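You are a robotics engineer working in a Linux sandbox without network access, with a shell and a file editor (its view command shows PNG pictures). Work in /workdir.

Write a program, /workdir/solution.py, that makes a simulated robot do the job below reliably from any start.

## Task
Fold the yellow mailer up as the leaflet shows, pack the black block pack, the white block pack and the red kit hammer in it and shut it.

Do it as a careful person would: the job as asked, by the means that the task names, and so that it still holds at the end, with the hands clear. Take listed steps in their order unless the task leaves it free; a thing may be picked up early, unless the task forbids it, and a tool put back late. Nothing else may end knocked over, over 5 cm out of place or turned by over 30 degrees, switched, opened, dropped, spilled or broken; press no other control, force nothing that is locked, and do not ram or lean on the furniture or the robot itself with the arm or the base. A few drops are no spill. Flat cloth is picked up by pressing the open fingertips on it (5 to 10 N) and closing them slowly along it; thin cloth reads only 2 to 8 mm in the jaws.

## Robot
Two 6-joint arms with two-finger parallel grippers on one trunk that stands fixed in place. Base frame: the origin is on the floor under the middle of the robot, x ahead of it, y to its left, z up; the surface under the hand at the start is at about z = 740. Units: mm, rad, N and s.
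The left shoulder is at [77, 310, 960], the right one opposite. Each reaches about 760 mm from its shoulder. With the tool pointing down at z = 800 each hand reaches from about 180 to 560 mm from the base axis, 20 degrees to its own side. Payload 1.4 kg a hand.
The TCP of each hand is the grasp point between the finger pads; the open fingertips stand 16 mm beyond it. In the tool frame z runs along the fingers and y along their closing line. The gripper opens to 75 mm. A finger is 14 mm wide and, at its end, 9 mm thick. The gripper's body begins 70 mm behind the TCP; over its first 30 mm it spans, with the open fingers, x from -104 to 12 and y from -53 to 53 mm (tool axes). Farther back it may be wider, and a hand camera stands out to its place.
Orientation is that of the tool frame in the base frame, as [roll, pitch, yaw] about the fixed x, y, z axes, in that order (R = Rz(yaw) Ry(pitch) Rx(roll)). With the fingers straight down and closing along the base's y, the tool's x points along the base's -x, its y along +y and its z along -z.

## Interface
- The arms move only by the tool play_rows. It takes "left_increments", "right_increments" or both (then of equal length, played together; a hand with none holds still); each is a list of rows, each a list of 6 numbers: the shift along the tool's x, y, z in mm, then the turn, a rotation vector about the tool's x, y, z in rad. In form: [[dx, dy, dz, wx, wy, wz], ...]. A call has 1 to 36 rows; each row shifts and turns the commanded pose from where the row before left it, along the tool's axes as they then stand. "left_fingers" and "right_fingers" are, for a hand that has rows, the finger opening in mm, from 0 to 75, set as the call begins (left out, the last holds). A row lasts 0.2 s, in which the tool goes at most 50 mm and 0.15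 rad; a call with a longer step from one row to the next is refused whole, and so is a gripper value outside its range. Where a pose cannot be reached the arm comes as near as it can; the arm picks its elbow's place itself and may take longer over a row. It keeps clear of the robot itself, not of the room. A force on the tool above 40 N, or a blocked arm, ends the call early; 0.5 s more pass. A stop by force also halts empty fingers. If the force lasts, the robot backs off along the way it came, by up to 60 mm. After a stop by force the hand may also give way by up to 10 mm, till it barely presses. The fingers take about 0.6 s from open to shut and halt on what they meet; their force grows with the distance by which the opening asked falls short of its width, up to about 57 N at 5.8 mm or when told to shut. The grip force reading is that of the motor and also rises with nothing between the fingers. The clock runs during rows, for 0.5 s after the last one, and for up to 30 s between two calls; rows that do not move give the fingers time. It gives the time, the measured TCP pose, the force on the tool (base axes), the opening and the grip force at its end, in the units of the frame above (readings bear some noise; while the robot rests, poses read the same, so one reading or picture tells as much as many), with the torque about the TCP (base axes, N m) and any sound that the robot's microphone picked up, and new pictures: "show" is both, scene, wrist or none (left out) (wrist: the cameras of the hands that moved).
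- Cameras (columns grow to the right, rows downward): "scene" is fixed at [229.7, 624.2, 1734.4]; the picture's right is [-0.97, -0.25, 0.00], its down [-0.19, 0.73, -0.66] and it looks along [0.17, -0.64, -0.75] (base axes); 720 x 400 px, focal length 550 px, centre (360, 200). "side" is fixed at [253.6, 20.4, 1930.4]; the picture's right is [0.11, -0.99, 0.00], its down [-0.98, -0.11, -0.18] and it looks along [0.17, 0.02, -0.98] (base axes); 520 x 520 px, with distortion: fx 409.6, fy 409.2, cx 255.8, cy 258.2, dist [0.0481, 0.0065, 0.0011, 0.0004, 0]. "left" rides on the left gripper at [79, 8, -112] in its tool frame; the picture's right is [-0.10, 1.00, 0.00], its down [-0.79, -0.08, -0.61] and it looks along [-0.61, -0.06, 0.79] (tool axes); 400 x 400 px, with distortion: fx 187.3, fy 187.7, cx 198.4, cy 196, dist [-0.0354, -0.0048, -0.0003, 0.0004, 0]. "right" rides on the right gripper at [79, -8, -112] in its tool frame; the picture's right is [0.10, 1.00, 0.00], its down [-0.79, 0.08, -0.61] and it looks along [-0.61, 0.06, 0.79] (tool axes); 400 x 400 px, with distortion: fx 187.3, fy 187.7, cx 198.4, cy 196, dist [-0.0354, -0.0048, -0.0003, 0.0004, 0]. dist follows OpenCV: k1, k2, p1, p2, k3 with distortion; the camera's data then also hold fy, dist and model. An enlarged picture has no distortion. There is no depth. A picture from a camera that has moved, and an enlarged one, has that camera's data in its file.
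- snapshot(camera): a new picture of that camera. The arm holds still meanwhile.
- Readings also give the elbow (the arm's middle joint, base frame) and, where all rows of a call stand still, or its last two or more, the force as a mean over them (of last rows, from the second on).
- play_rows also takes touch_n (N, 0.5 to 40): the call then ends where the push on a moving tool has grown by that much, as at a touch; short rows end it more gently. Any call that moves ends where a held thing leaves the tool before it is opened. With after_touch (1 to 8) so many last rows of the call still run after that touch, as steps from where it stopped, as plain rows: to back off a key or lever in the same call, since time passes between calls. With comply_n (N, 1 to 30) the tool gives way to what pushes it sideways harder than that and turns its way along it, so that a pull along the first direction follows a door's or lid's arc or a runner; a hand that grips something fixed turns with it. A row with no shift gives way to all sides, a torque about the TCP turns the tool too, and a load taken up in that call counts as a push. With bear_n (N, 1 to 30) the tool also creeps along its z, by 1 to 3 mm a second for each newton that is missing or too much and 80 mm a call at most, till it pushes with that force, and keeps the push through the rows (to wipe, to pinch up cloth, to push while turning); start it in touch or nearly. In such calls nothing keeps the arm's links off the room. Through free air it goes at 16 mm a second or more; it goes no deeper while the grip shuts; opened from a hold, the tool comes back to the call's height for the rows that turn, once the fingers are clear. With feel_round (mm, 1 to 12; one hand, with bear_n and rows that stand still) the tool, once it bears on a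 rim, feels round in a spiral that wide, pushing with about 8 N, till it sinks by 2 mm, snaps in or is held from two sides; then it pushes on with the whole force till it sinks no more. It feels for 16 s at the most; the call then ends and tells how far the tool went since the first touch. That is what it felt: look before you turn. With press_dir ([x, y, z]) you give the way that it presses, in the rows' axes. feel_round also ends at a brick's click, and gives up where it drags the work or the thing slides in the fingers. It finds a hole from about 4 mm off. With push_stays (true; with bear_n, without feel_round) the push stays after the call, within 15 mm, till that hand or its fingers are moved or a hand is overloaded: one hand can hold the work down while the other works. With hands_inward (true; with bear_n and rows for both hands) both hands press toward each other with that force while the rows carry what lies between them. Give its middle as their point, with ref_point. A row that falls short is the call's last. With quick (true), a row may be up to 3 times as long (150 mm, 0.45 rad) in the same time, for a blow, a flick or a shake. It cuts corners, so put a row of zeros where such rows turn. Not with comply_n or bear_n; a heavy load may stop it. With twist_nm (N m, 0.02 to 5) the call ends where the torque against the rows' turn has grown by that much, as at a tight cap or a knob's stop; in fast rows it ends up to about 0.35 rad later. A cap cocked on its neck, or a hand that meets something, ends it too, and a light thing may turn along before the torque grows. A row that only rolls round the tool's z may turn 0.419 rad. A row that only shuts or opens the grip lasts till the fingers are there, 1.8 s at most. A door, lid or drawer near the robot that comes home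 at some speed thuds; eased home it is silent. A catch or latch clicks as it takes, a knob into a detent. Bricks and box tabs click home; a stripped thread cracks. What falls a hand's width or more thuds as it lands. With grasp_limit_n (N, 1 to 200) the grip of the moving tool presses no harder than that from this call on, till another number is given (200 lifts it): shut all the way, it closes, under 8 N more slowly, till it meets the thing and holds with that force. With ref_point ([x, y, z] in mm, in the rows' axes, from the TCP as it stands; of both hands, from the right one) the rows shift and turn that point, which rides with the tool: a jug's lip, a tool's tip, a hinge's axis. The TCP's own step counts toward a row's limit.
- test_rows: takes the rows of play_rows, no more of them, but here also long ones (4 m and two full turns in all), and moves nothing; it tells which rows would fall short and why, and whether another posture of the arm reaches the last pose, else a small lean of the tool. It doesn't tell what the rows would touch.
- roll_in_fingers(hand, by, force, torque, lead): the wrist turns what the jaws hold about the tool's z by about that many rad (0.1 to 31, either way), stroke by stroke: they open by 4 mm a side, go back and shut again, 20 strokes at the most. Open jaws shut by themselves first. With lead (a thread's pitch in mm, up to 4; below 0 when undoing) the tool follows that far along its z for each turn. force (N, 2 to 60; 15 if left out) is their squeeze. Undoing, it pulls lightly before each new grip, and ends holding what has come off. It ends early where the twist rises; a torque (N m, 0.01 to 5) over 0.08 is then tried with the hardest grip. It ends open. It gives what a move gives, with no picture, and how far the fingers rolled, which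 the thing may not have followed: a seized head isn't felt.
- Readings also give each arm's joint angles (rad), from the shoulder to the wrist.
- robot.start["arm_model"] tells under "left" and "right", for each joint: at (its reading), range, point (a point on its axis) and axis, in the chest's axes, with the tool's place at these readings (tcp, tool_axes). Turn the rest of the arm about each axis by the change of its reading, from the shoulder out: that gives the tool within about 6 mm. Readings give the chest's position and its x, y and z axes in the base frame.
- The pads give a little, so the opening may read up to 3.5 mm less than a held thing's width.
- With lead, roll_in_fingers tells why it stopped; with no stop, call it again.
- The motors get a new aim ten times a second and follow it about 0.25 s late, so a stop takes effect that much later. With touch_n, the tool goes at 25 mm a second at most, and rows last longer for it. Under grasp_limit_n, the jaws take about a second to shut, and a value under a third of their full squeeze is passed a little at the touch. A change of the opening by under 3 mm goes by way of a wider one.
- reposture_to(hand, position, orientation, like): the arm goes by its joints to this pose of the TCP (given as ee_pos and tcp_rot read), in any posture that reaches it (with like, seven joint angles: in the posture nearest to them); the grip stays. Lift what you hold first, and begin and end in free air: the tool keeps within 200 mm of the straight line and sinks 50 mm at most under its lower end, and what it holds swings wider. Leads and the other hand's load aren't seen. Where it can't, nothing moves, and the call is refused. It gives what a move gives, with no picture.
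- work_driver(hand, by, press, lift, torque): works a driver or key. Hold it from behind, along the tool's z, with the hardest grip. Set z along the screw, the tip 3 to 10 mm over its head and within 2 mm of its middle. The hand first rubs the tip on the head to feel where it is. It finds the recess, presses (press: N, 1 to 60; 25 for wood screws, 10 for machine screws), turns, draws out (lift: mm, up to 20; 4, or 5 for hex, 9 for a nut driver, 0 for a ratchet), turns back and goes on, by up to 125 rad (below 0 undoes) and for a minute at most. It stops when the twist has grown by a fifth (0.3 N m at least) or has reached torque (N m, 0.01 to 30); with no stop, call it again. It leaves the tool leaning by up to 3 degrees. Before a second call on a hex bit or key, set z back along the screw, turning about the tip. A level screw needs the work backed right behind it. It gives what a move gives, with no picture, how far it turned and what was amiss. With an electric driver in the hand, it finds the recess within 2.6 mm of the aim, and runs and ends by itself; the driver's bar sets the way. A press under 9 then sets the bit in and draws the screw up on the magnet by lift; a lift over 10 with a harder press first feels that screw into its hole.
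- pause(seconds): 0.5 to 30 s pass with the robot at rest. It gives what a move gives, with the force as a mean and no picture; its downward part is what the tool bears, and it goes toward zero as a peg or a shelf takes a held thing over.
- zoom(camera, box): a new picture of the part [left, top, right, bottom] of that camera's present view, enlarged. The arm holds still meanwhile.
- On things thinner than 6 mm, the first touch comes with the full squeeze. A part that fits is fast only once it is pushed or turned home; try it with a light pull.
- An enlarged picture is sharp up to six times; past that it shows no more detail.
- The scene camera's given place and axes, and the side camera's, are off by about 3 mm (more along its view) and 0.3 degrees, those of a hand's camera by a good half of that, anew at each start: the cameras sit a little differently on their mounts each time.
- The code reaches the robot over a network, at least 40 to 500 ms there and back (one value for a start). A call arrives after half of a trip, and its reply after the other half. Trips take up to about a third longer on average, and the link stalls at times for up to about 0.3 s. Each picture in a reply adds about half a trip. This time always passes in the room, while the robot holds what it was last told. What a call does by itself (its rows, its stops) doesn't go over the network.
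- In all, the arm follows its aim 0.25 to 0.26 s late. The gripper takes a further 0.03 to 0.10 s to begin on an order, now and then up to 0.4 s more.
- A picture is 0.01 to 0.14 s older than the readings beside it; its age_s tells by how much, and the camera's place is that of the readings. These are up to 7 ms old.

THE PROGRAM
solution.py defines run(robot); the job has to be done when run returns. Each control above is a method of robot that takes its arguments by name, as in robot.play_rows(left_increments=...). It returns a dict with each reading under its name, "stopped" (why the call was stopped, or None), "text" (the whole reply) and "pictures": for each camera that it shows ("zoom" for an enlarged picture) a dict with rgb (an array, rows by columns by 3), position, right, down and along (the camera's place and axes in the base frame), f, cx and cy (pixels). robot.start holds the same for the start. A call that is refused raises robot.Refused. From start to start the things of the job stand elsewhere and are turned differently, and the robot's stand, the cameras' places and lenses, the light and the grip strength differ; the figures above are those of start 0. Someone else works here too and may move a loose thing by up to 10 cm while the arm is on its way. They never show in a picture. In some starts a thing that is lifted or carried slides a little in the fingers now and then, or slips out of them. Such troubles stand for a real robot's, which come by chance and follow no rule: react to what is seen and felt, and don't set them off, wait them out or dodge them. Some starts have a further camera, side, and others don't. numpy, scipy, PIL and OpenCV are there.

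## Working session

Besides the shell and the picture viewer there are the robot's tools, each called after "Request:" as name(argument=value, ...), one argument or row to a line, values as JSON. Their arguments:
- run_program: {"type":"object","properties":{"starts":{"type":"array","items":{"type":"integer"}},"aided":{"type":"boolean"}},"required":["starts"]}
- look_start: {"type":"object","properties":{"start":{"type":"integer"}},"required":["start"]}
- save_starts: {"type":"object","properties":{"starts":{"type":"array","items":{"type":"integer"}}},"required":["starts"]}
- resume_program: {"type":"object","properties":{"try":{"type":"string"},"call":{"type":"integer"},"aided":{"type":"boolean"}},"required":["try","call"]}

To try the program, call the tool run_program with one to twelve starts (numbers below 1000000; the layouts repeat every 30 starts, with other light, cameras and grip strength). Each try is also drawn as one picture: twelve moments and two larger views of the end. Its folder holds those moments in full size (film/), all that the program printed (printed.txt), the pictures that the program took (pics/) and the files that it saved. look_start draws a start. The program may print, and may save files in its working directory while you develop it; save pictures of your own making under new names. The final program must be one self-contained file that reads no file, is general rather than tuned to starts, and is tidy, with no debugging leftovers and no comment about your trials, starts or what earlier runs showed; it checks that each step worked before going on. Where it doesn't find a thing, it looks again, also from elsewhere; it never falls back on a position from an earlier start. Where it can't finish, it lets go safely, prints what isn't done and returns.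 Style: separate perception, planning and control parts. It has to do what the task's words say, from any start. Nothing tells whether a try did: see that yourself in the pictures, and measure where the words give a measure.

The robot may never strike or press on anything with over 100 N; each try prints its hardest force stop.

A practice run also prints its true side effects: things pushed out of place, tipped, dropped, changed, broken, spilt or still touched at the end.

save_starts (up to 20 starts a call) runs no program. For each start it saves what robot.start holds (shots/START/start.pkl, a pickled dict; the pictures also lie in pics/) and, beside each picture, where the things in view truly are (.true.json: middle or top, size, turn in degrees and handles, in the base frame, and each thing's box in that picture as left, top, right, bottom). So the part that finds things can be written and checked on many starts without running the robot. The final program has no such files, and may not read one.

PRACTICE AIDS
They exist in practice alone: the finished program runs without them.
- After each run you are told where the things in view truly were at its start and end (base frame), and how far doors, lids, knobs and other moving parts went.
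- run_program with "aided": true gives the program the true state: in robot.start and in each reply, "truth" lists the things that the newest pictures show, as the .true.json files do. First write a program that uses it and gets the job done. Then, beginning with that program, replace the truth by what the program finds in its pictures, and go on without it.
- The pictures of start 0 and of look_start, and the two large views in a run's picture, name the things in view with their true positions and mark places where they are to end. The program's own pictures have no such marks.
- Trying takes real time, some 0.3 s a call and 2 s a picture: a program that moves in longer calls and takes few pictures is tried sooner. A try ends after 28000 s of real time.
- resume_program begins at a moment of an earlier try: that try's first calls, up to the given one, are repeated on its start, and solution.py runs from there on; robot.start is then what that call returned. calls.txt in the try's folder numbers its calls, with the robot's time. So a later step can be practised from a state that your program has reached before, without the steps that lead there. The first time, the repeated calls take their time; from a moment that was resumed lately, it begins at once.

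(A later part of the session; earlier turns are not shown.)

```bash
cd /workdir; cat dev/p0_geometry.py dev/p1_card.py dev/p2_room.py
```

```text
import cv2
import numpy as np
from scipy.ndimage import map_coordinates
from scipy.optimize import least_squares
from scipy.spatial.transform import Rotation

# ---------------------------------------------------------------- geometry

HANDS = ("left", "right")
SIGN = {"left": 1, "right": -1}
DOWN = np.diag([-1.0, 1.0, -1.0])
UP = np.array([0.0, 0.0, 1.0])


def unit(v):
    v = np.asarray(v, float)
    return v / np.linalg.norm(v)


def turn(axis, degrees):
    """Rotation matrix about an axis."""
    return cv2.Rodrigues(unit(axis) * np.radians(degrees))[0]


def rot_x(degrees):
    return turn((1, 0, 0), degrees)


def rot_y(degrees):
    return turn((0, 1, 0), degrees)


def rot_z(degrees):
    return turn((0, 0, 1), degrees)


def rotvec(matrix):
    return Rotation.from_matrix(matrix[:3, :3]).as_rotvec()


def frame(rotation=np.eye(3), origin=(0, 0, 0)):
    pose = np.eye(4)
    pose[:3, :3] = rotation
    pose[:3, 3] = origin
    return pose


def inverse(pose):
    return frame(pose[:3, :3].T, -pose[:3, :3].T @ pose[:3, 3])


def apply(pose, points):
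    return np.asarray(points, float) @ pose[:3, :3].T + pose[:3, 3]


def hinge(point, axis, degrees):
    """Rigid turn about a line."""
    rotation = turn(axis, degrees)
    return frame(rotation, np.asarray(point, float) - rotation @ point)


def nudge(values):
    """Small pose change from a shift (mm) and a rotation vector (degrees)."""
    return frame(cv2.Rodrigues(np.radians(np.array(values[3:6], float)))[0], values[:3])


def blend(a, b, share):
    step = cv2.Rodrigues(rotvec(a[:3, :3].T @ b[:3, :3]) * share)[0]
    return frame(a[:3, :3] @ step, a[:3, 3] + share * (b[:3, 3] - a[:3, 3]))


def gap(a, b):
    """Distance (mm) and angle (degrees) between two poses."""
    cosine = (np.trace(a[:3, :3].T @ b[:3, :3]) - 1) / 2
    return np.linalg.norm(a[:3, 3] - b[:3, 3]), np.degrees(np.arccos(np.clip(cosine, -1, 1)))


def wrench(force=(0, 0, 0), point=(0, 0, 0), moment=(0, 0, 0)):
    """A force (N) at a point and a moment (N mm), as force and moment about the origin."""
    return np.r_[force, np.cross(point, force) + moment].astype(float)


def move_wrench(pose, load):
    return wrench(pose[:3, :3] @ load[:3], pose[:3, 3], pose[:3, :3] @ load[3:])


def pointing(z, x):
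    """The rotation whose z axis is `z` and whose x axis is nearest to `x`."""
    z = unit(z)
    y = unit(np.cross(z, x))
    return np.array([np.cross(y, z), y, z]).T


def heading(pose):
    return np.degrees(np.arctan2(pose[1, 0], pose[0, 0]))


def sin(degrees):
    return np.sin(np.radians(degrees))


def cos(degrees):
    return np.cos(np.radians(degrees))


def wrap(degrees):
    return (degrees + 180) % 360 - 180


# ---------------------------------------------------------------- arm model

JOINT_POINTS = np.array([[60, 0, -41], [80, 0, 0], [80, 0, 264], [325, 0, 324], [364.5, 0, 250], [325, 0, 214.7]])
JOINT_AXES = np.array([[0, 0, 1], [0, 1, 0], [0, 1, 0], [0, 1, 0], [1, 0, 0], [0, 0, 1]], float)
JOINT_LOW = np.array([-148, -88, -88, -178, -88, -118.0])
JOINT_HIGH = np.array([148, 118, 85, -2, 88, 118.0])
JOINT_STIFFNESS = np.array([80, 80, 80, 10, 10, 10.0])
TIP = frame(origin=(0, 0, 16))
TIP_AT_REST = frame(DOWN, (281, 0, 83.7)) @ TIP


def read_joints(reply, hand):
    """Joint angles in degrees, counted alike for both arms from the model's rest posture."""
    angles = np.degrees(reply[hand + "_joint angles"])[[0, 1, 3, 4, 5, 6]] - [0, 0, 90, 90, 90, 0]
    return angles * [-SIGN[hand], 1, 1, 1, SIGN[hand], SIGN[hand]]


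def read_tip(reply, hand):
    """Pose of the fingertips' middle as the motors give it."""
    rotation = Rotation.from_euler("xyz", reply[hand + "_tcp_rot"]).as_matrix()
    return frame(rotation, reply[hand + "_ee_pos"]) @ TIP


def link_frames(hand, joints):
    pose, frames = frame(origin=(0, 300 * SIGN[hand], 960)), []
    for point, axis, angle in zip(JOINT_POINTS, JOINT_AXES, joints):
        pose = pose @ hinge(point, axis, angle)
        frames.append(pose)
    return frames


def forward(hand, joints):
    return link_frames(hand, joints)[-1] @ TIP_AT_REST


def joint_torques(hand, joints, load):
    """What each motor bears (N m) for a load: force (N) and its moment about the base's origin (N mm)."""
    frames = link_frames(hand, joints)
    return np.array([f[:3, :3] @ axis @ (load[3:] - np.cross(apply(f, point), load[:3]))
                     for f, point, axis in zip(frames, JOINT_POINTS, JOINT_AXES)]) / 1000


def solve_joints(hand, tip):
    """Closed-form joint angles for one or many fingertip poses, and the reach (mm) that the arm has to spare."""
    wrist = tip[..., :3, :] @ (-44, 0, -182.3, 1) - (60, 300 * SIGN[hand], 960)
    base = np.arctan2(wrist[..., 1], wrist[..., 0])
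    r = tip[..., :3, :3] @ DOWN
    c, s = np.cos(base)[..., None], np.sin(base)[..., None]
    ahead, aside = c * r[..., 0, :] + s * r[..., 1, :], c * r[..., 1, :] - s * r[..., 0, :]
    pitch = np.arctan2(ahead[..., 2], r[..., 2, 2])
    yaw = -np.arcsin(np.clip(aside[..., 2], -1, 1))
    roll = np.arctan2(aside[..., 0], aside[..., 1])
    out = np.hypot(wrist[..., 0], wrist[..., 1]) - 20 + 74 * np.sin(pitch)
    up = wrist[..., 2] + 74 * np.cos(pitch)
    upper, lower, span = 264.0, np.hypot(245, 60), np.hypot(out, up)
    bend = np.arccos(np.clip((span ** 2 - upper ** 2 - lower ** 2) / (2 * upper * lower), -1, 1))
    shoulder = np.arctan2(out, up) - np.arctan2(lower * np.sin(bend), upper + lower * np.cos(bend))
    elbow = bend - np.arctan2(245, 60)
    joints = np.degrees(np.stack([base, shoulder, elbow, pitch - shoulder - elbow, yaw, roll], -1))
    return joints, upper + lower - span


def reach_margin(hand, tip):
    """Room left to the nearest joint limit (degrees) or to the stretched arm (mm)."""
    joints, spare = solve_joints(hand, tip)
    return np.minimum(spare, np.minimum(joints - JOINT_LOW, JOINT_HIGH - joints).min(-1))


class ArmErrors:
    """Where the fingertips truly are for given motor angles: joint offsets and a shift of the base."""

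    def __init__(self, hand):
        self.hand = hand
        self.values = np.zeros(15)

    def true_tip(self, joints, values=None):
        values = self.values if values is None else values
        return frame(origin=values[6:9]) @ forward(self.hand, joints + values[:6])

    def true_camera(self, joints, mount, values=None):
        values = self.values if values is None else values
        return self.true_tip(joints, values) @ nudge(values[9:15]) @ mount

    def motor_joints(self, tip, load):
        """The joint angles to command so that the soft arm truly comes to `tip` and there puts on `load`."""
        joints, _ = solve_joints(self.hand, frame(origin=-self.values[6:9]) @ tip)
        if load.any():
            joints = joints + np.degrees(joint_torques(self.hand, joints, load) / JOINT_STIFFNESS)
        return joints - self.values[:6]

    def fit(self, views):
        """views: (joints, camera mount on the hand, camera pose measured against the blank)."""
        prior = np.r_[np.full(6, 2.5), np.full(3, 10.0), np.full(3, 1.2), np.full(3, 0.2)]

        def residuals(values):
            rows = []
            for joints, mount, seen in views:
                error = inverse(self.true_camera(joints, mount, values) @ inverse(mount)) @ seen @ inverse(mount)
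                rows += [*error[:3, 3], *(4 * np.degrees(rotvec(error)))]
            return np.r_[rows, values / prior]

        fit = least_squares(residuals, self.values, loss="soft_l1", f_scale=2.0)
        self.values = fit.x
        return np.linalg.norm(fit.fun[:-15].reshape(-1, 6)[:, :3], axis=1)


def _chain(a, b, count, radius):
    return [(*p, radius) for p in np.linspace(a, b, count)]


ARM_BALLS = {
    1: np.array(_chain((80, 0, 40), (80, 0, 264), 5, 45)),
    2: np.array(_chain((110, 0, 315), (325, 0, 324), 7, 40)),
    3: np.array(_chain((365, 0, 250), (405, 0, 250), 2, 36) + [(365, 0, 295, 34)]),
}
BODY_BALLS = np.array(
    _chain((-44, 0, -112), (-44, 0, -190), 4, 32)
    + [(x, y, -85, 16) for x in (-88, -60, -32, -4) for y in (-32, 0, 32)]
    + _chain((10, 0, -135), (65, 0, -135), 4, 9) + [(88, 0, -134, 19), (-86, 0, -108, 20)])
FINGER_BALLS = np.array(
    [(-3, 4, -2, 4.5), (3, 4, -2, 4.5), (-13, 5, -13, 5), (2, 5, -13, 5), (-23, 6, -24, 6), (-10, 6, -24, 6),
     (2, 6, -24, 6), (-35, 9, -39, 9), (-17, 9, -39, 9), (0, 9, -39, 9), (-52, 12, -59, 12), (-28, 12, -58, 12),
     (-2, 12, -58, 12), (-72, 13, -71, 12), (-90, 13, -75, 12), (-45, 14, -76, 14), (-4, 14, -76, 14)], float)


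def hand_balls(opening):
    """Spheres (x, y, z, radius) that cover a gripper, in the fingertips' frame."""
    finger = FINGER_BALLS + (0, opening / 2, 0, 0)
    return np.vstack([finger, finger * (1, -1, 1, 1), BODY_BALLS])


def arm_balls(hand, joints, opening):
    frames = link_frames(hand, joints)
    parts = [(frames[-1] @ TIP_AT_REST, hand_balls(opening))] + [(frames[i], b) for i, b in ARM_BALLS.items()]
    return np.vstack([np.c_[apply(pose, balls[:, :3]), balls[:, 3]] for pose, balls in parts])


def ball_gap(a, b):
    return (np.linalg.norm(a[:, None, :3] - b[None, :, :3], axis=2) - a[:, None, 3] - b[None, :, 3]).min()



# ---------------------------------------------------------------- the mailer's shape
# Mailer frame: origin on the table under the floor's middle, x toward the lid, y to the left.

TABLE = 740.0
CARD = 2.8
SIDES = {"left": 1, "right": -1}


class Panel:
    """A flat piece of the blank. Its own frame sits on its crease: x points away from the crease, z is up."""

    def __init__(self, parent, crease, outward, outline):
        self.parent = parent
        along = np.array([*outward, 0.0])
        self.flat = frame(np.array([along, np.cross(UP, along), UP]).T, (*crease, CARD / 2))
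        corners = apply(inverse(self.flat), [(*p, CARD / 2) for p in outline])
        edges = np.roll(corners, -1, 0) - corners
        self.corners = corners if np.cross(corners, edges)[:, 2].sum() > 0 else corners[::-1]
        edges = np.roll(self.corners, -1, 0) - self.corners
        self.normals = np.cross(edges, UP) / np.linalg.norm(edges, axis=1)[:, None]
        self.offsets = (self.normals * self.corners).sum(1)
        self.length = self.corners[:, 0].max()
        self.stiffness = 0.0274 * np.ptp(self.corners[abs(self.corners[:, 0]) < 1, 1]) if parent else 0

    def distance(self, points):
        """Distance from the card's surface of points given in the panel's frame."""
        outside = np.maximum((points @ self.normals.T - self.offsets).max(-1), 0)
        return np.hypot(outside, np.maximum(abs(points[..., 2]) - CARD / 2, 0))


def _panels():
    def both(half):
        return half + [(u, -v) for u, v in half[::-1]]

    panels = {
        "floor": Panel(None, (0, 0), (1, 0), both([(-66.5, 108), (66.5, 108)])),
        "front": Panel("floor", (-66.5, 0), (-1, 0), both([(-66.5, 106), (-137.7, 106)])),
        "back": Panel("floor", (66.5, 0), (1, 0), both([(66.5, 105.5), (137.5, 105.5)])),
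        "lid": Panel("back", (137.5, 0), (1, 0), both([(137.5, 98), (267.3, 98)])),
        "tuck": Panel("lid", (267.3, 0), (1, 0),
                      both([(267.3, 92.7), (310, 92.7), (319, 91), (326, 86), (330.7, 79), (332.5, 70)])),
    }
    ear = [(135.5, 106), (133, 143), (119.5, 167.5), (74, 167.5), (69.7, 163.5), (69.7, 106)]
    wing = [(142, 98), (142, 104), (144.5, 113), (152.5, 128), (171, 145), (194.5, 159), (239, 159), (260, 98)]
    for side, s in SIDES.items():
        def add(name, parent, crease, outline):
            panels[f"{side} {name}"] = Panel(parent, (crease[0], s * crease[1]), (0, s), [(u, s * v) for u, v in outline])

        add("front ear", "front", (-66.5, 106), [(-u, v) for u, v in ear])
        add("back ear", "back", (66.5, 106), ear)
        add("wing", "lid", (137.5, 98), wing)
        add("outer", "floor", (0, 108), [(-68.2, 108), (-68.2, 180.2), (68.2, 180.2), (68.2, 108)])
        add("top", f"{side} outer", (0, 180.2), [(-64, 180.2), (-64, 186), (64, 186), (64, 180.2)])
        add("inner", f"{side} top", (0, 186), [(-64, 186), (-61, 255.3), (61, 255.3), (64, 186)])
    return panels


PANELS = _panels()


def crease_frames(angles):
    """Every panel's frame in the mailer frame, for crease angles in degrees (flat where none is given)."""
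    frames = {}
    for name, panel in PANELS.items():
        base = frames[panel.parent] @ inverse(PANELS[panel.parent].flat) if panel.parent else np.eye(4)
        c, s = cos(angles.get(name, 0)), sin(angles.get(name, 0))
        frames[name] = base @ panel.flat @ frame([[c, 0, -s], [0, 1, 0], [s, 0, c]])
    return frames


def set_angle(most):
    """The angle that a crease keeps after it was folded this far."""
    return max(0.0, 0.557 * most - 7)


def crease_moment(name, angle, kept=0.0):
    """The moment (N mm) that holds a crease at this angle, if it has kept the angle `kept` so far."""
    elastic = max(12.6, 7 + 0.443 * abs(angle))
    return PANELS[name].stiffness * np.clip(angle - kept, -elastic, elastic)


# ---------------------------------------------------------------- planning: room for the arms

NO_LOAD = np.zeros(6)
FINGER_COUNT = 2 * len(FINGER_BALLS)
PLATE_MIDDLE, PLATE_HALF = np.array([47, 0, 822]), np.array([123, 425, 43])


class Way:
    """A pose of the fingertips, the load that the hand puts on there, and the creases' angles then."""

    def __init__(self, pose, load=NO_LOAD, angles=None):
        self.pose, self.load, self.angles = pose, load, angles


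class Step:
    """One stretch of a hand's work, in the mailer's frame.

    `fingers` is the opening asked for and `width` the one expected; `touch` names what the fingers may meet."""

    def __init__(self, name, ways, fingers=None, width=None, grip=None, pace=10, touch=(), rows=1):
        self.name, self.ways, self.fingers, self.grip = name, ways, fingers, grip
        self.width = fingers if width is None else width
        self.pace, self.touch, self.rows, self.hold = pace, touch, rows, 0


def card_gap(balls, angles, touch=()):
    """The least room (mm) between spheres in the mailer's frame and the card or the table, and what sets it."""
    fingers = np.arange(len(balls)) < FINGER_COUNT
    gaps = {"table": balls[:, 2]}
    for name, pose in crease_frames(angles).items():
        gaps[name] = PANELS[name].distance((balls[:, :3] - pose[:3, 3]) @ pose[:3, :3])
    return min(((d - balls[:, 3])[~fingers if name in touch else slice(None)].min(), name) for name, d in gaps.items())


def plate_gap(balls):
    outside = np.maximum(abs(balls[:, :3] - PLATE_MIDDLE) - PLATE_HALF, 0)
    return (np.linalg.norm(outside, axis=1) - balls[:, 3]).min()


def moved_balls(pose, balls):
    return np.c_[apply(pose, balls[:, :3]), balls[:, 3]]
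```

```bash
cd /workdir; cat dev/p3_moves.py dev/p4_arms.py
```

```text
# ---------------------------------------------------------------- planning: the moves that fold card

def pressing(force, point):
    return wrench((0, 0, -force), point)


def jaws(panel, reach, along, lean, side, camera):
    """Fingertips at `reach` from a crease and `along` it, lying in a plane that stands `lean` degrees off `panel`.

    The fingers point at the crease, slanted by `side` toward its +y; `camera` is the sign of the camera's y."""
    return panel @ frame(rot_y(-lean), (reach, along, 0)) @ frame(rot_z(-side) @ pointing((-1, 0, 0), (0, camera, 0)))


def shifted(pose, shift):
    return frame(origin=shift) @ pose


def backed(pose, distance):
    return pose @ frame(origin=(0, 0, -distance))


def span(angles, name, along, side, camera, lean, press=14, length=None, play=5):
    """Lift a flap off the table: one fingertip pins the card behind the crease, the other takes the flap's edge."""
    crease = crease_frames(angles)[name]
    outward = crease[:3, 0]
    edge = (length or PANELS[name].length) + play
    opening = min(75, edge - 1)
    start = jaws(crease, edge - opening / 2, along, 88, side, camera)
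    heel = apply(crease, (edge - opening - 9 + play / 2, along, 1.6))
    middle = start[:3, 3]
    touch = ("table", *PANELS)

    def turned(degrees):
        return hinge(heel, crease[:3, 1], -degrees) @ start

    up = dict(angles, **{name: lean})
    swing = [Way(turned(a), pressing(press, heel), dict(angles, **{name: a})) for a in np.linspace(4, lean, 12)]
    free = shifted(turned(lean), 5 * (UP - outward))
    return [
        Step("over", [Way(shifted(start, z * UP), angles=angles) for z in (60, 11)], opening, touch=touch),
        Step("press", [Way(start), Way(start, pressing(press, middle))], opening, pace=3, touch=touch),
        Step("close", [Way(start, pressing(press, middle))], 0, 70, grip=15, touch=touch, rows=9),
        Step("span", swing, None, 70, touch=touch),
        Step("open", [Way(turned(lean), pressing(2, heel), up), Way(free)], 75, touch=touch),
        Step("away", [Way(shifted(turned(0.7 * lean), 60 * UP), angles=dict(angles, **{name: set_angle(lean)}))], 75,
             pace=20, touch=touch),
    ]


def seize(angles, name, to, depth, along, side, camera, grips=(200,), length=None, press=0):
    """Pinch a raised flap with jaws that stand at the angle `to`; as they shut, the flap rises to that angle."""
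    crease = crease_frames(dict(angles, **{name: 0}))[name]
    length = length or PANELS[name].length
    rest = angles[name]
    touch = ("table", name, PANELS[name].parent)

    def width(angle):
        return depth * np.tan(np.radians(to - angle)) + CARD

    def pose(angle, offset):
        edge = crease @ frame(origin=(length * cos(angle), 0, length * sin(angle)))
        return jaws(edge @ frame(rot_y(-to), rot_y(-to) @ (0, 0, offset - CARD / 2)), -depth, along, 0, side, camera)

    opening = min(75, max(26, width(rest) + 14))
    start = pose(rest, width(rest) / 2)
    load = pressing(press, apply(crease, (0, along, 0)))
    steps = [Step("over", [Way(backed(start, 60), angles=angles), Way(backed(start, 20))], opening, touch=touch),
             Step("down", [Way(start)], opening, pace=5, touch=touch),
             Step("close", [Way(start, load)], 0, width(rest), grip=12, touch=touch, rows=5)]
    marks = np.linspace(rest, to, len(grips) + 1)
    for grip, low, high in zip(grips, marks, marks[1:]):
        ways = [Way(pose(a, width(a) / 2), load, dict(angles, **{name: a})) for a in np.linspace(low, high, 6)]
        steps.append(Step("squeeze", ways, 0, width(high), grip=grip, touch=touch))
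    return steps


def swing(name, course, reach, along, side, camera, loads, touch=()):
    """Carry a pinched panel through a course of crease angles."""
    ways = [Way(jaws(crease_frames(angles)[name], reach, along, 0, side, camera), load, angles)
            for angles, load in zip(course, loads)]
    return Step("swing", ways, None, 3, touch=(name, *touch))


def let_go(way, name, opening=30, distance=55):
    return [Step("let go", [Way(way.pose, angles=way.angles)], opening, touch=(name,), rows=2),
            Step("away", [Way(backed(way.pose, distance))], opening, pace=15, touch=(name,))]


def course(angles, names, marks, stride=6):
    """Crease angles from mark to mark, in small strides."""
    marks = np.array(marks, float).reshape(len(marks), -1)
    rows = [marks[0]]
    for a, b in zip(marks, marks[1:]):
        rows += list(np.linspace(a, b, int(np.ceil(abs(b - a).max() / stride)) + 1)[1:])
    return [dict(angles, **dict(zip(names, row))) for row in rows]


def holding(angles, kept, names):
    """The moments that hold these creases at their angles."""
    frames = crease_frames(angles)
    return wrench(moment=sum(-frames[n][:3, 1] * crease_moment(n, angles[n], kept.get(n, 0)) for n in names))


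def raise_back_wall(angles, side=26, reach=40, along=-50, to=52, last=-45):
    """Swing the back wall far over by its left ear, so that it springs back to nearly upright."""
    ear = "left back ear"
    marks = [(0, to), (30, 35), (60, 15), (90, 0), (115, -15), (135, 0.7 * last), (148, last)]
    over = course(angles, ("back", ear), marks)
    back = course(angles, ("back", ear), [marks[-1], (120, -25), (85, -16)], 10)[1:]

    def load(state, kept):
        moment = crease_moment("back", state["back"], kept)
        press = np.interp(moment, (0, 270, 400, 440), (1, 2, 6, 9))
        return holding(state, {"back": kept}, ("back",)) + wrench((-0.2 * press, 0, -press), (66.5, 106, 0))

    return seize(angles, ear, to, PANELS[ear].length - reach, along, side, 1, grips=(200,)) + [
        swing(ear, part, reach, along, side, 1, [load(state, kept) for state in part])
        for part, kept in ((over[:16], 0), (over[16:25], 0), (over[25:], 0), (back, 78))]


def raise_front_wall(angles, along, side, camera, to=88, depth=24):
    """Swing the front wall far over, so that it springs back to nearly upright."""
    over = course(angles, ("front",), [to, 152])
    back = course(angles, ("front",), [152, 82], 10)[1:]
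    reach = PANELS["front"].length - depth

    def load(state, kept):
        press = np.interp(crease_moment("front", state["front"], kept), (0, 270, 440), (1, 4, 9))
        return holding(state, {"front": kept}, ("front",)) + pressing(press, (-66.5, -along, 0))

    grips = (20, 32, 200) if to - angles["front"] > 50 else (200,)
    return seize(angles, "front", to, depth, along, side, camera, grips) + [
        swing("front", part, reach, along, side, camera, [load(state, kept) for state in part])
        for part, kept in ((over[:7], 0), (over[7:], 0), (back, 78))]


def stand_up(angles, name, along, side, camera, press, depth=17):
    """Pinch a flap that stands a little off the table and fold it past upright; it ends held at its ease."""
    states = course(angles, (name,), [68, 102]) + course(angles, (name,), [102, 60], 14)[1:]
    foot = apply(crease_frames(angles)[name], (0, along, 0))
    loads = [holding(state, {name: 0 if i < 7 else 50}, (name,)) + pressing(press, foot) for i, state in enumerate(states)]
    return seize(angles, name, 68, depth, along, side, camera, (24, 200), press=press) + [
        swing(name, states, PANELS[name].length - depth, along, side, camera, loads)]


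def pinch(angles, name, reach, along, side, camera, opening=36):
    """Take hold of a panel that stands free."""
    pose = jaws(crease_frames(angles)[name], reach, along, 0, side, camera)
    return [Step("over", [Way(backed(pose, 70), angles=angles), Way(backed(pose, 35))], opening),
            Step("down", [Way(pose)], opening, pace=7, touch=(name,)),
            Step("close", [Way(pose)], 0, 3, grip=200, touch=(name,), rows=6)]


def fold(angles, name, most, reach, along, side, camera):
    """Fold a free flap, hold it there until the crease has set, and bring it back to its ease."""
    kept = 0.654 * most - 7
    over = course(angles, (name,), [angles.get(name, 0), most], 8)
    back = course(angles, (name,), [most, kept + 3], 12)[1:]
    there = swing(name, over, reach, along, side, camera, [holding(state, {}, (name,)) for state in over])
    home = swing(name, back, reach, along, side, camera, [holding(state, {name: kept}, (name,)) for state in back])
    there.hold = 11
    return pinch(angles, name, reach, along, side, camera) + [there, home] + let_go(home.ways[-1], name, 36, 65)


# ---------------------------------------------------------------- control

class Trouble(Exception):
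    """A step did not go as planned."""


class Arms:
    """Moves the fingertips along true poses in the base frame, allowing for the arms' errors and softness."""

    def __init__(self, robot):
        self.robot = robot
        self.reply = robot.start
        self.errors = {hand: ArmErrors(hand) for hand in HANDS}
        self.command = {hand: read_tip(self.reply, hand) for hand in HANDS}
        self.load = {hand: NO_LOAD for hand in HANDS}

    def call(self, control, **arguments):
        reply = getattr(self.robot, control)(**arguments)
        if "time" in reply:
            self.reply = reply
        return reply

    def joints(self, hand):
        return read_joints(self.reply, hand)

    def tip(self, hand):
        return self.errors[hand].true_tip(self.joints(hand))

    def width(self, hand):
        return self.reply[hand + "_width"]

    def balls(self, hand):
        return arm_balls(hand, self.joints(hand) + self.errors[hand].values[:6], self.width(hand))

    def aim(self, hand):
        """The true pose that the hand is told to hold, less the lead that makes its load."""
        joints = solve_joints(hand, self.command[hand])[0]
        bend = np.zeros(6)
        for _ in range(3):
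            bend = np.degrees(joint_torques(hand, joints - bend + self.errors[hand].values[:6], self.load[hand])
                              / JOINT_STIFFNESS)
        return self.errors[hand].true_tip(joints - bend)

    def rows(self, hand, ways, pace, least):
        """Commanded poses, one for each row, through ways given in the base frame."""
        pose, load, poses = self.aim(hand), self.load[hand], []
        for way in ways:
            distance, angle = gap(pose, way.pose)
            count = int(np.ceil(max(distance / pace, angle / 6.5, np.linalg.norm(way.load[:3] - load[:3]) / 2, 0.1)))
            for share in np.arange(1, count + 1) / count:
                joints = self.errors[hand].motor_joints(blend(pose, way.pose, share), load + share * (way.load - load))
                poses.append(forward(hand, joints))
            pose, load = way.pose, way.load
        self.load[hand] = load
        return poses + poses[-1:] * (least - len(poses))

    def follow(self, paths, pace=10, least=1, **options):
        """Play ways for one hand or both; raises Trouble where the robot stops."""
        self.send({hand: self.rows(hand, ways, pace, least) for hand, ways in paths.items()}, **options)

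    def send(self, poses, **options):
        count = max(map(len, poses.values()))
        for first in range(0, count, 36):
            increments = {}
            for hand, row_poses in poses.items():
                rows = increments[hand + "_increments"] = []
                for index in range(first, min(first + 36, count)):
                    pose = row_poses[min(index, len(row_poses) - 1)]
                    change = TIP @ inverse(self.command[hand]) @ pose @ inverse(TIP)
                    rows.append([float(x) for x in (*change[:3, 3], *rotvec(change))])
                    self.command[hand] = pose
            stopped = self.call("play_rows", **increments, **options)["stopped"]
            if stopped:
                for hand in poses:
                    self.command[hand], self.load[hand] = read_tip(self.reply, hand), NO_LOAD
                raise Trouble(stopped)

    def play(self, hand, place, step):
        """Carry out a step that is planned in the frame `place`."""
        options = {}
        if step.fingers is not None:
            options[hand + "_fingers"] = float(step.fingers)
        if step.grip:
            options["grasp_limit_n"] = step.grip
        ways = [Way(place @ way.pose, move_wrench(place, way.load)) for way in step.ways]
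        self.follow({hand: ways}, step.pace, step.rows, **options)
        if step.hold:
            self.call("pause", seconds=step.hold)

    def glide(self, hand, stations, opening=None):
        """Go through free air by the joints, past stations given as true poses."""
        joints, poses = solve_joints(hand, self.command[hand])[0], []
        for station in stations:
            target = self.errors[hand].motor_joints(station, NO_LOAD)
            fine = [forward(hand, q) for q in np.linspace(joints, target, 9)]
            strides = np.array([gap(a, b) for a, b in zip(fine, fine[1:])]).max(0) * 8
            count = int(np.ceil(max(strides[0] / 35, strides[1] / 7.5, 0.1)))
            poses += [forward(hand, q) for q in np.linspace(joints, target, count + 1)[1:]]
            joints = target
        self.load[hand] = NO_LOAD
        self.send({hand: poses}, **({} if opening is None else {hand + "_fingers": float(opening)}))
```

```bash
cd /workdir; cat dev/x_dev.py dev/planx.py dev/mk.sh dev/show.sh
```

```text
# ---------------------------------------------------------------- dev harness
import pickle,sys,os
sys.path.insert(0,'/workdir/dev')
import geo
np.set_printoptions(precision=1,suppress=True,linewidth=200)
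LOG=open('log.txt','w')
def log(*a): print(*a,file=LOG,flush=True)
def aim(az,tilt,roll=0): return rot_z(az)@rot_y(-tilt)@rot_z(roll)@DOWN
def MM(x,y,yaw): return frame(rot_z(yaw),(x,y,740))
def survey(h,M,steps,angles=None,other=None):
    """per step: reach, card gap, plate gap, arm gap"""
    out=[]
    for st in steps:
        r=c=p=g=999; cn=''
        for w in st.ways:
            angles=w.angles or angles or {}
            r=min(r,reach_margin(h,M@w.pose)); B=arm_balls(h,solve_joints(h,M@w.pose)[0],st.width)
            c,cn=min((c,cn),card_gap(moved_balls(inverse(M),B),angles,st.touch)); p=min(p,plate_gap(B[:len(hand_balls(0))]))
            if other is not None: g=min(g,ball_gap(B,other))
        out.append((st.name,r,c,cn,p,g))
    return out
def brief(o): return ' | '.join('%s r%d c%d%s p%d g%d'%(n,r,c,''.join(x[0] for x in cn.split()),p,g) for n,r,c,cn,p,g in o).replace(' g999','')
def worst(o): return min(min(r,c,p-10,g-15) for n,r,c,cn,p,g in o)
class Dev(Arms):
    def __init__(s,robot):
        super().__init__(robot); s.n=0; s.angles={}; s.truth={t['name']:t for t in robot.start['truth']}
    def save(s,name):
        pickle.dump({k:v for k,v in s.__dict__.items() if k not in('robot','errors')}|{'ev':{h:s.errors[h].values for h in HANDS}},open(name+'.pkl','wb')); print('saved',name,'at call',s.n)
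    def load_(s,path):
        d=pickle.load(open('/workdir/runs/'+path+'.pkl','rb'))
        if 'cmd' in d: d['command']=d['cmd']; d['reply']=d['r']
        s.__dict__.update(d)
        for h in HANDS: s.errors[h].values=d['ev'][h]
    def call(s,name,**k):
        s.n+=1; r=super().call(name,**k)
        if 'time' in r:
            for l in r['text'].split('\n'):
                if not l.startswith(('stops so far','time:','left_','right_','chest ','left joints allow','right joints allow')): log('   TEXT',l)
        if 'truth' in r: s.truth={t['name']:t for t in r['truth']}
        return r
    def sync(s):
        t=s.truth['yellow mailer']; s.M=MM(*t['centre'][:2],t['yaw']+90)
    def state(s):
        m=s.truth.get('yellow mailer')
        return (str([*m['centre'],m['yaw']+90,m['tilt']]).replace('.0','') if m else '')+' '+' '.join(''.join(w[0] for w in n.split()[2:])+'=%d'%t['now'] for n,t in s.truth.items() if 'now' in t and abs(t['now'])>=1.5)
    def note(s,h,name):
        t=(inverse(s.M)@s.tip(h)); g=inverse(s.M)@s.aim(h); q=s.joints(h); tq=np.radians(solve_joints(h,s.command[h])[0]-q)*JOINT_STIFFNESS
        J=np.array([joint_torques(h,q,wrench(e,s.tip(h)[:3,3])) for e in s.M[:3,:3].T]).T; W=1/np.array([.5,.5,.5,.15,.15,.15]); f=np.linalg.lstsq(J*W[:,None],tq*W,rcond=None)[0]
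        log(s.n,name,h[0],np.round(t[:3,3]).astype(int),'err',np.round(t[:3,3]-g[:3,3]).astype(int),'%.0fdeg'%gap(t,g)[1],'f',f,'w',s.width(h),'|',s.state())
    def other(s,h): return s.balls('left' if h=='right' else 'right')
    def do(s,h,steps,go=True,force=False):
        o=survey(h,s.M,steps,s.angles,s.other(h)); log('  plan',brief([min(o,key=lambda x:x[i]) for i in(1,2,4,5)]))
        if min(min(r,g-12,p) for n,r,c,cn,p,g in o)<0 and not force: raise RuntimeError('plan')
        if go: s.goto(h,s.M@steps[0].ways[0].pose,steps[0].fingers)
        for st in steps:
            s.play(h,s.M,st)
            if st.name not in('over','press','open','away'): s.note(h,st.name)
            for w in st.ways: s.angles=w.angles or s.angles
    def goto(s,h,T,opening=None):
        a=s.aim(h); best=None; oth=s.other(h)
        for st in [[T]]+[[shifted(a,z*UP),shifted(T,z2*UP),T] for z,z2 in((40,40),(0,80),(80,0),(100,100),(160,160))]+[[shifted(a,60*UP),PARK[h],shifted(T,60*UP),T]]:
            q=[solve_joints(h,x)[0] for x in [a]+st]; m=min(reach_margin(h,x) for x in st)+20
            for qa,qb in zip(q,q[1:]):
                for qq in np.linspace(qa,qb,12):
                    B=arm_balls(h,qq,75 if opening is None else opening); m=min(m,card_gap(moved_balls(inverse(s.M),B),s.angles)[0],plate_gap(B[:len(hand_balls(0))])-10,ball_gap(B,oth)-15)
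            if best is None or m>best[0]+3: best=(m,st)
            if m>15: break
        if best[0]<8: log('  TRANSIT',round(best[0]))
        s.glide(h,best[1],opening); s.resync(h)
    def resync(s,h):
        q=solve_joints(h,s.command[h])[0]; e=gap(s.command[h],read_tip(s.reply,h))
        if e[0]>8 or e[1]>2:
            log('  RESYNC',q-s.joints(h)); T=s.command[h]@inverse(TIP)
            s.call('reposture_to',hand=h,position=T[:3,3].tolist(),orientation=Rotation.from_matrix(T[:3,:3]).as_euler('xyz').tolist(),like=list(s.reply[h+'_joint angles']))
    def park(s,h): s.goto(h,PARK[h])
    def zoom(s,cam,p,size):
        c=s.cams[cam]; q=apply(inverse(geo.camT(c)),apply(s.M,p)); uv=geo.pix(c,q); r=size/2*c['f']/q[2]; H,W=c['rgb'].shape[:2]; rx=r*W/H
        return s.call('zoom',camera=cam,box=[int(max(0,uv[0]-rx)),int(max(0,uv[1]-r)),int(min(W,uv[0]+rx)),int(min(H,uv[1]+r))])['pictures']['zoom']
    def look(s,p=(0,0,50),size=420,cams=('scene','side')):
        for cam in cams: s.zoom(cam,p,size)
    def eye(s,h): s.call('zoom',camera=h,box=[0,0,400,400])
    def carry(s,h,to,pace=10):
        G=inverse(s.M)@s.aim(h); rel=inverse(s.M)@to
        log('  carry reach',[int(reach_margin(h,s.M@blend(np.eye(4),rel,k)@G)) for k in(0,.5,1)])
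        L=move_wrench(inverse(s.M),s.load[h]); s.play(h,s.M,Step('carry',[Way(blend(np.eye(4),rel,k)@G,move_wrench(blend(np.eye(4),rel,k),L)) for k in np.linspace(0,1,8)],pace=pace)); s.M=to; s.note(h,'carry')
    def drag(s,h,xy,f=9,at=(0,0)):
        G=frame(pointing((0,0,-1),s.M[:3,:3].T@(-1,0,0)),(*at,3)); d=s.M[:3,:3].T@np.r_[xy-s.M[:2,3],0]; t=('table',*PANELS)
        s.do(h,[Step('over',[Way(shifted(G,60*UP)),Way(shifted(G,10*UP))],0,touch=t),Step('press',[Way(G),Way(G,pressing(f,G[:3,3]))],0,pace=3,touch=t),
           Step('drag',[Way(shifted(G,k*d),wrench(unit(d)*.33*(f+1)-f*UP,G[:3,3]+k*d)) for k in(0,1)],0,pace=8,touch=t),Step('off',[Way(shifted(G,d),pressing(f/2,G[:3,3]+d)),Way(shifted(G,d)),Way(shifted(G,d+50*UP))],0,touch=t)]); s.sync()
    def release(s,h,opening=50,up=55):
        T=inverse(s.M)@s.aim(h)
        s.play(h,s.M,Step('open',[Way(T)],opening,rows=2)); s.play(h,s.M,Step('away',[Way(backed(T,up))],pace=15)); s.note(h,'released')
PARK={h:frame(aim(0,10),[330,-500 if h=='right' else 250,980]) for h in HANDS}
import glob,os
os.chdir('/tmp')
exec(''.join(open(f).read() for f in sorted(glob.glob('/workdir/dev/p[0-9]_*.py')))+open('/workdir/dev/x_dev.py').read())

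import itertools as it
def best(h,Ms,f,opts,n=3,other=None):
    res=[]
    for o in opts:
        st=f(*o); P=np.array([w.pose for s in st for w in s.ways])
        if min(min(reach_margin(h,M@P)) for M in Ms)<0: continue
        s=sum((survey(h,M,st,other=other) for M in Ms),[]); res.append((int(worst(s)),o,brief([min(s,key=lambda x:min(x[1],x[2],x[4]-10,x[5]-15))])))
    return h[0]+' '+str(sorted(res)[::-1][:n]).replace("'",'').replace(', ',' ')
#!/bin/bash
cd /workdir; cat dev/p[0-9]_*.py dev/x_dev.py - > solution.py
#!/bin/bash
# show.sh [cols] [H] : log and zoom montage of the newest run
r=$(ls -d /workdir/runs/* | tail -1); cut -c1-190 $r/log.txt; cd $r/pics 2>/dev/null || exit; python3 /workdir/dev/mont.py /workdir/pics/m.png ${1:-4} ${2:-300} $(ls *zoom.png | tail -${3:-16})
```

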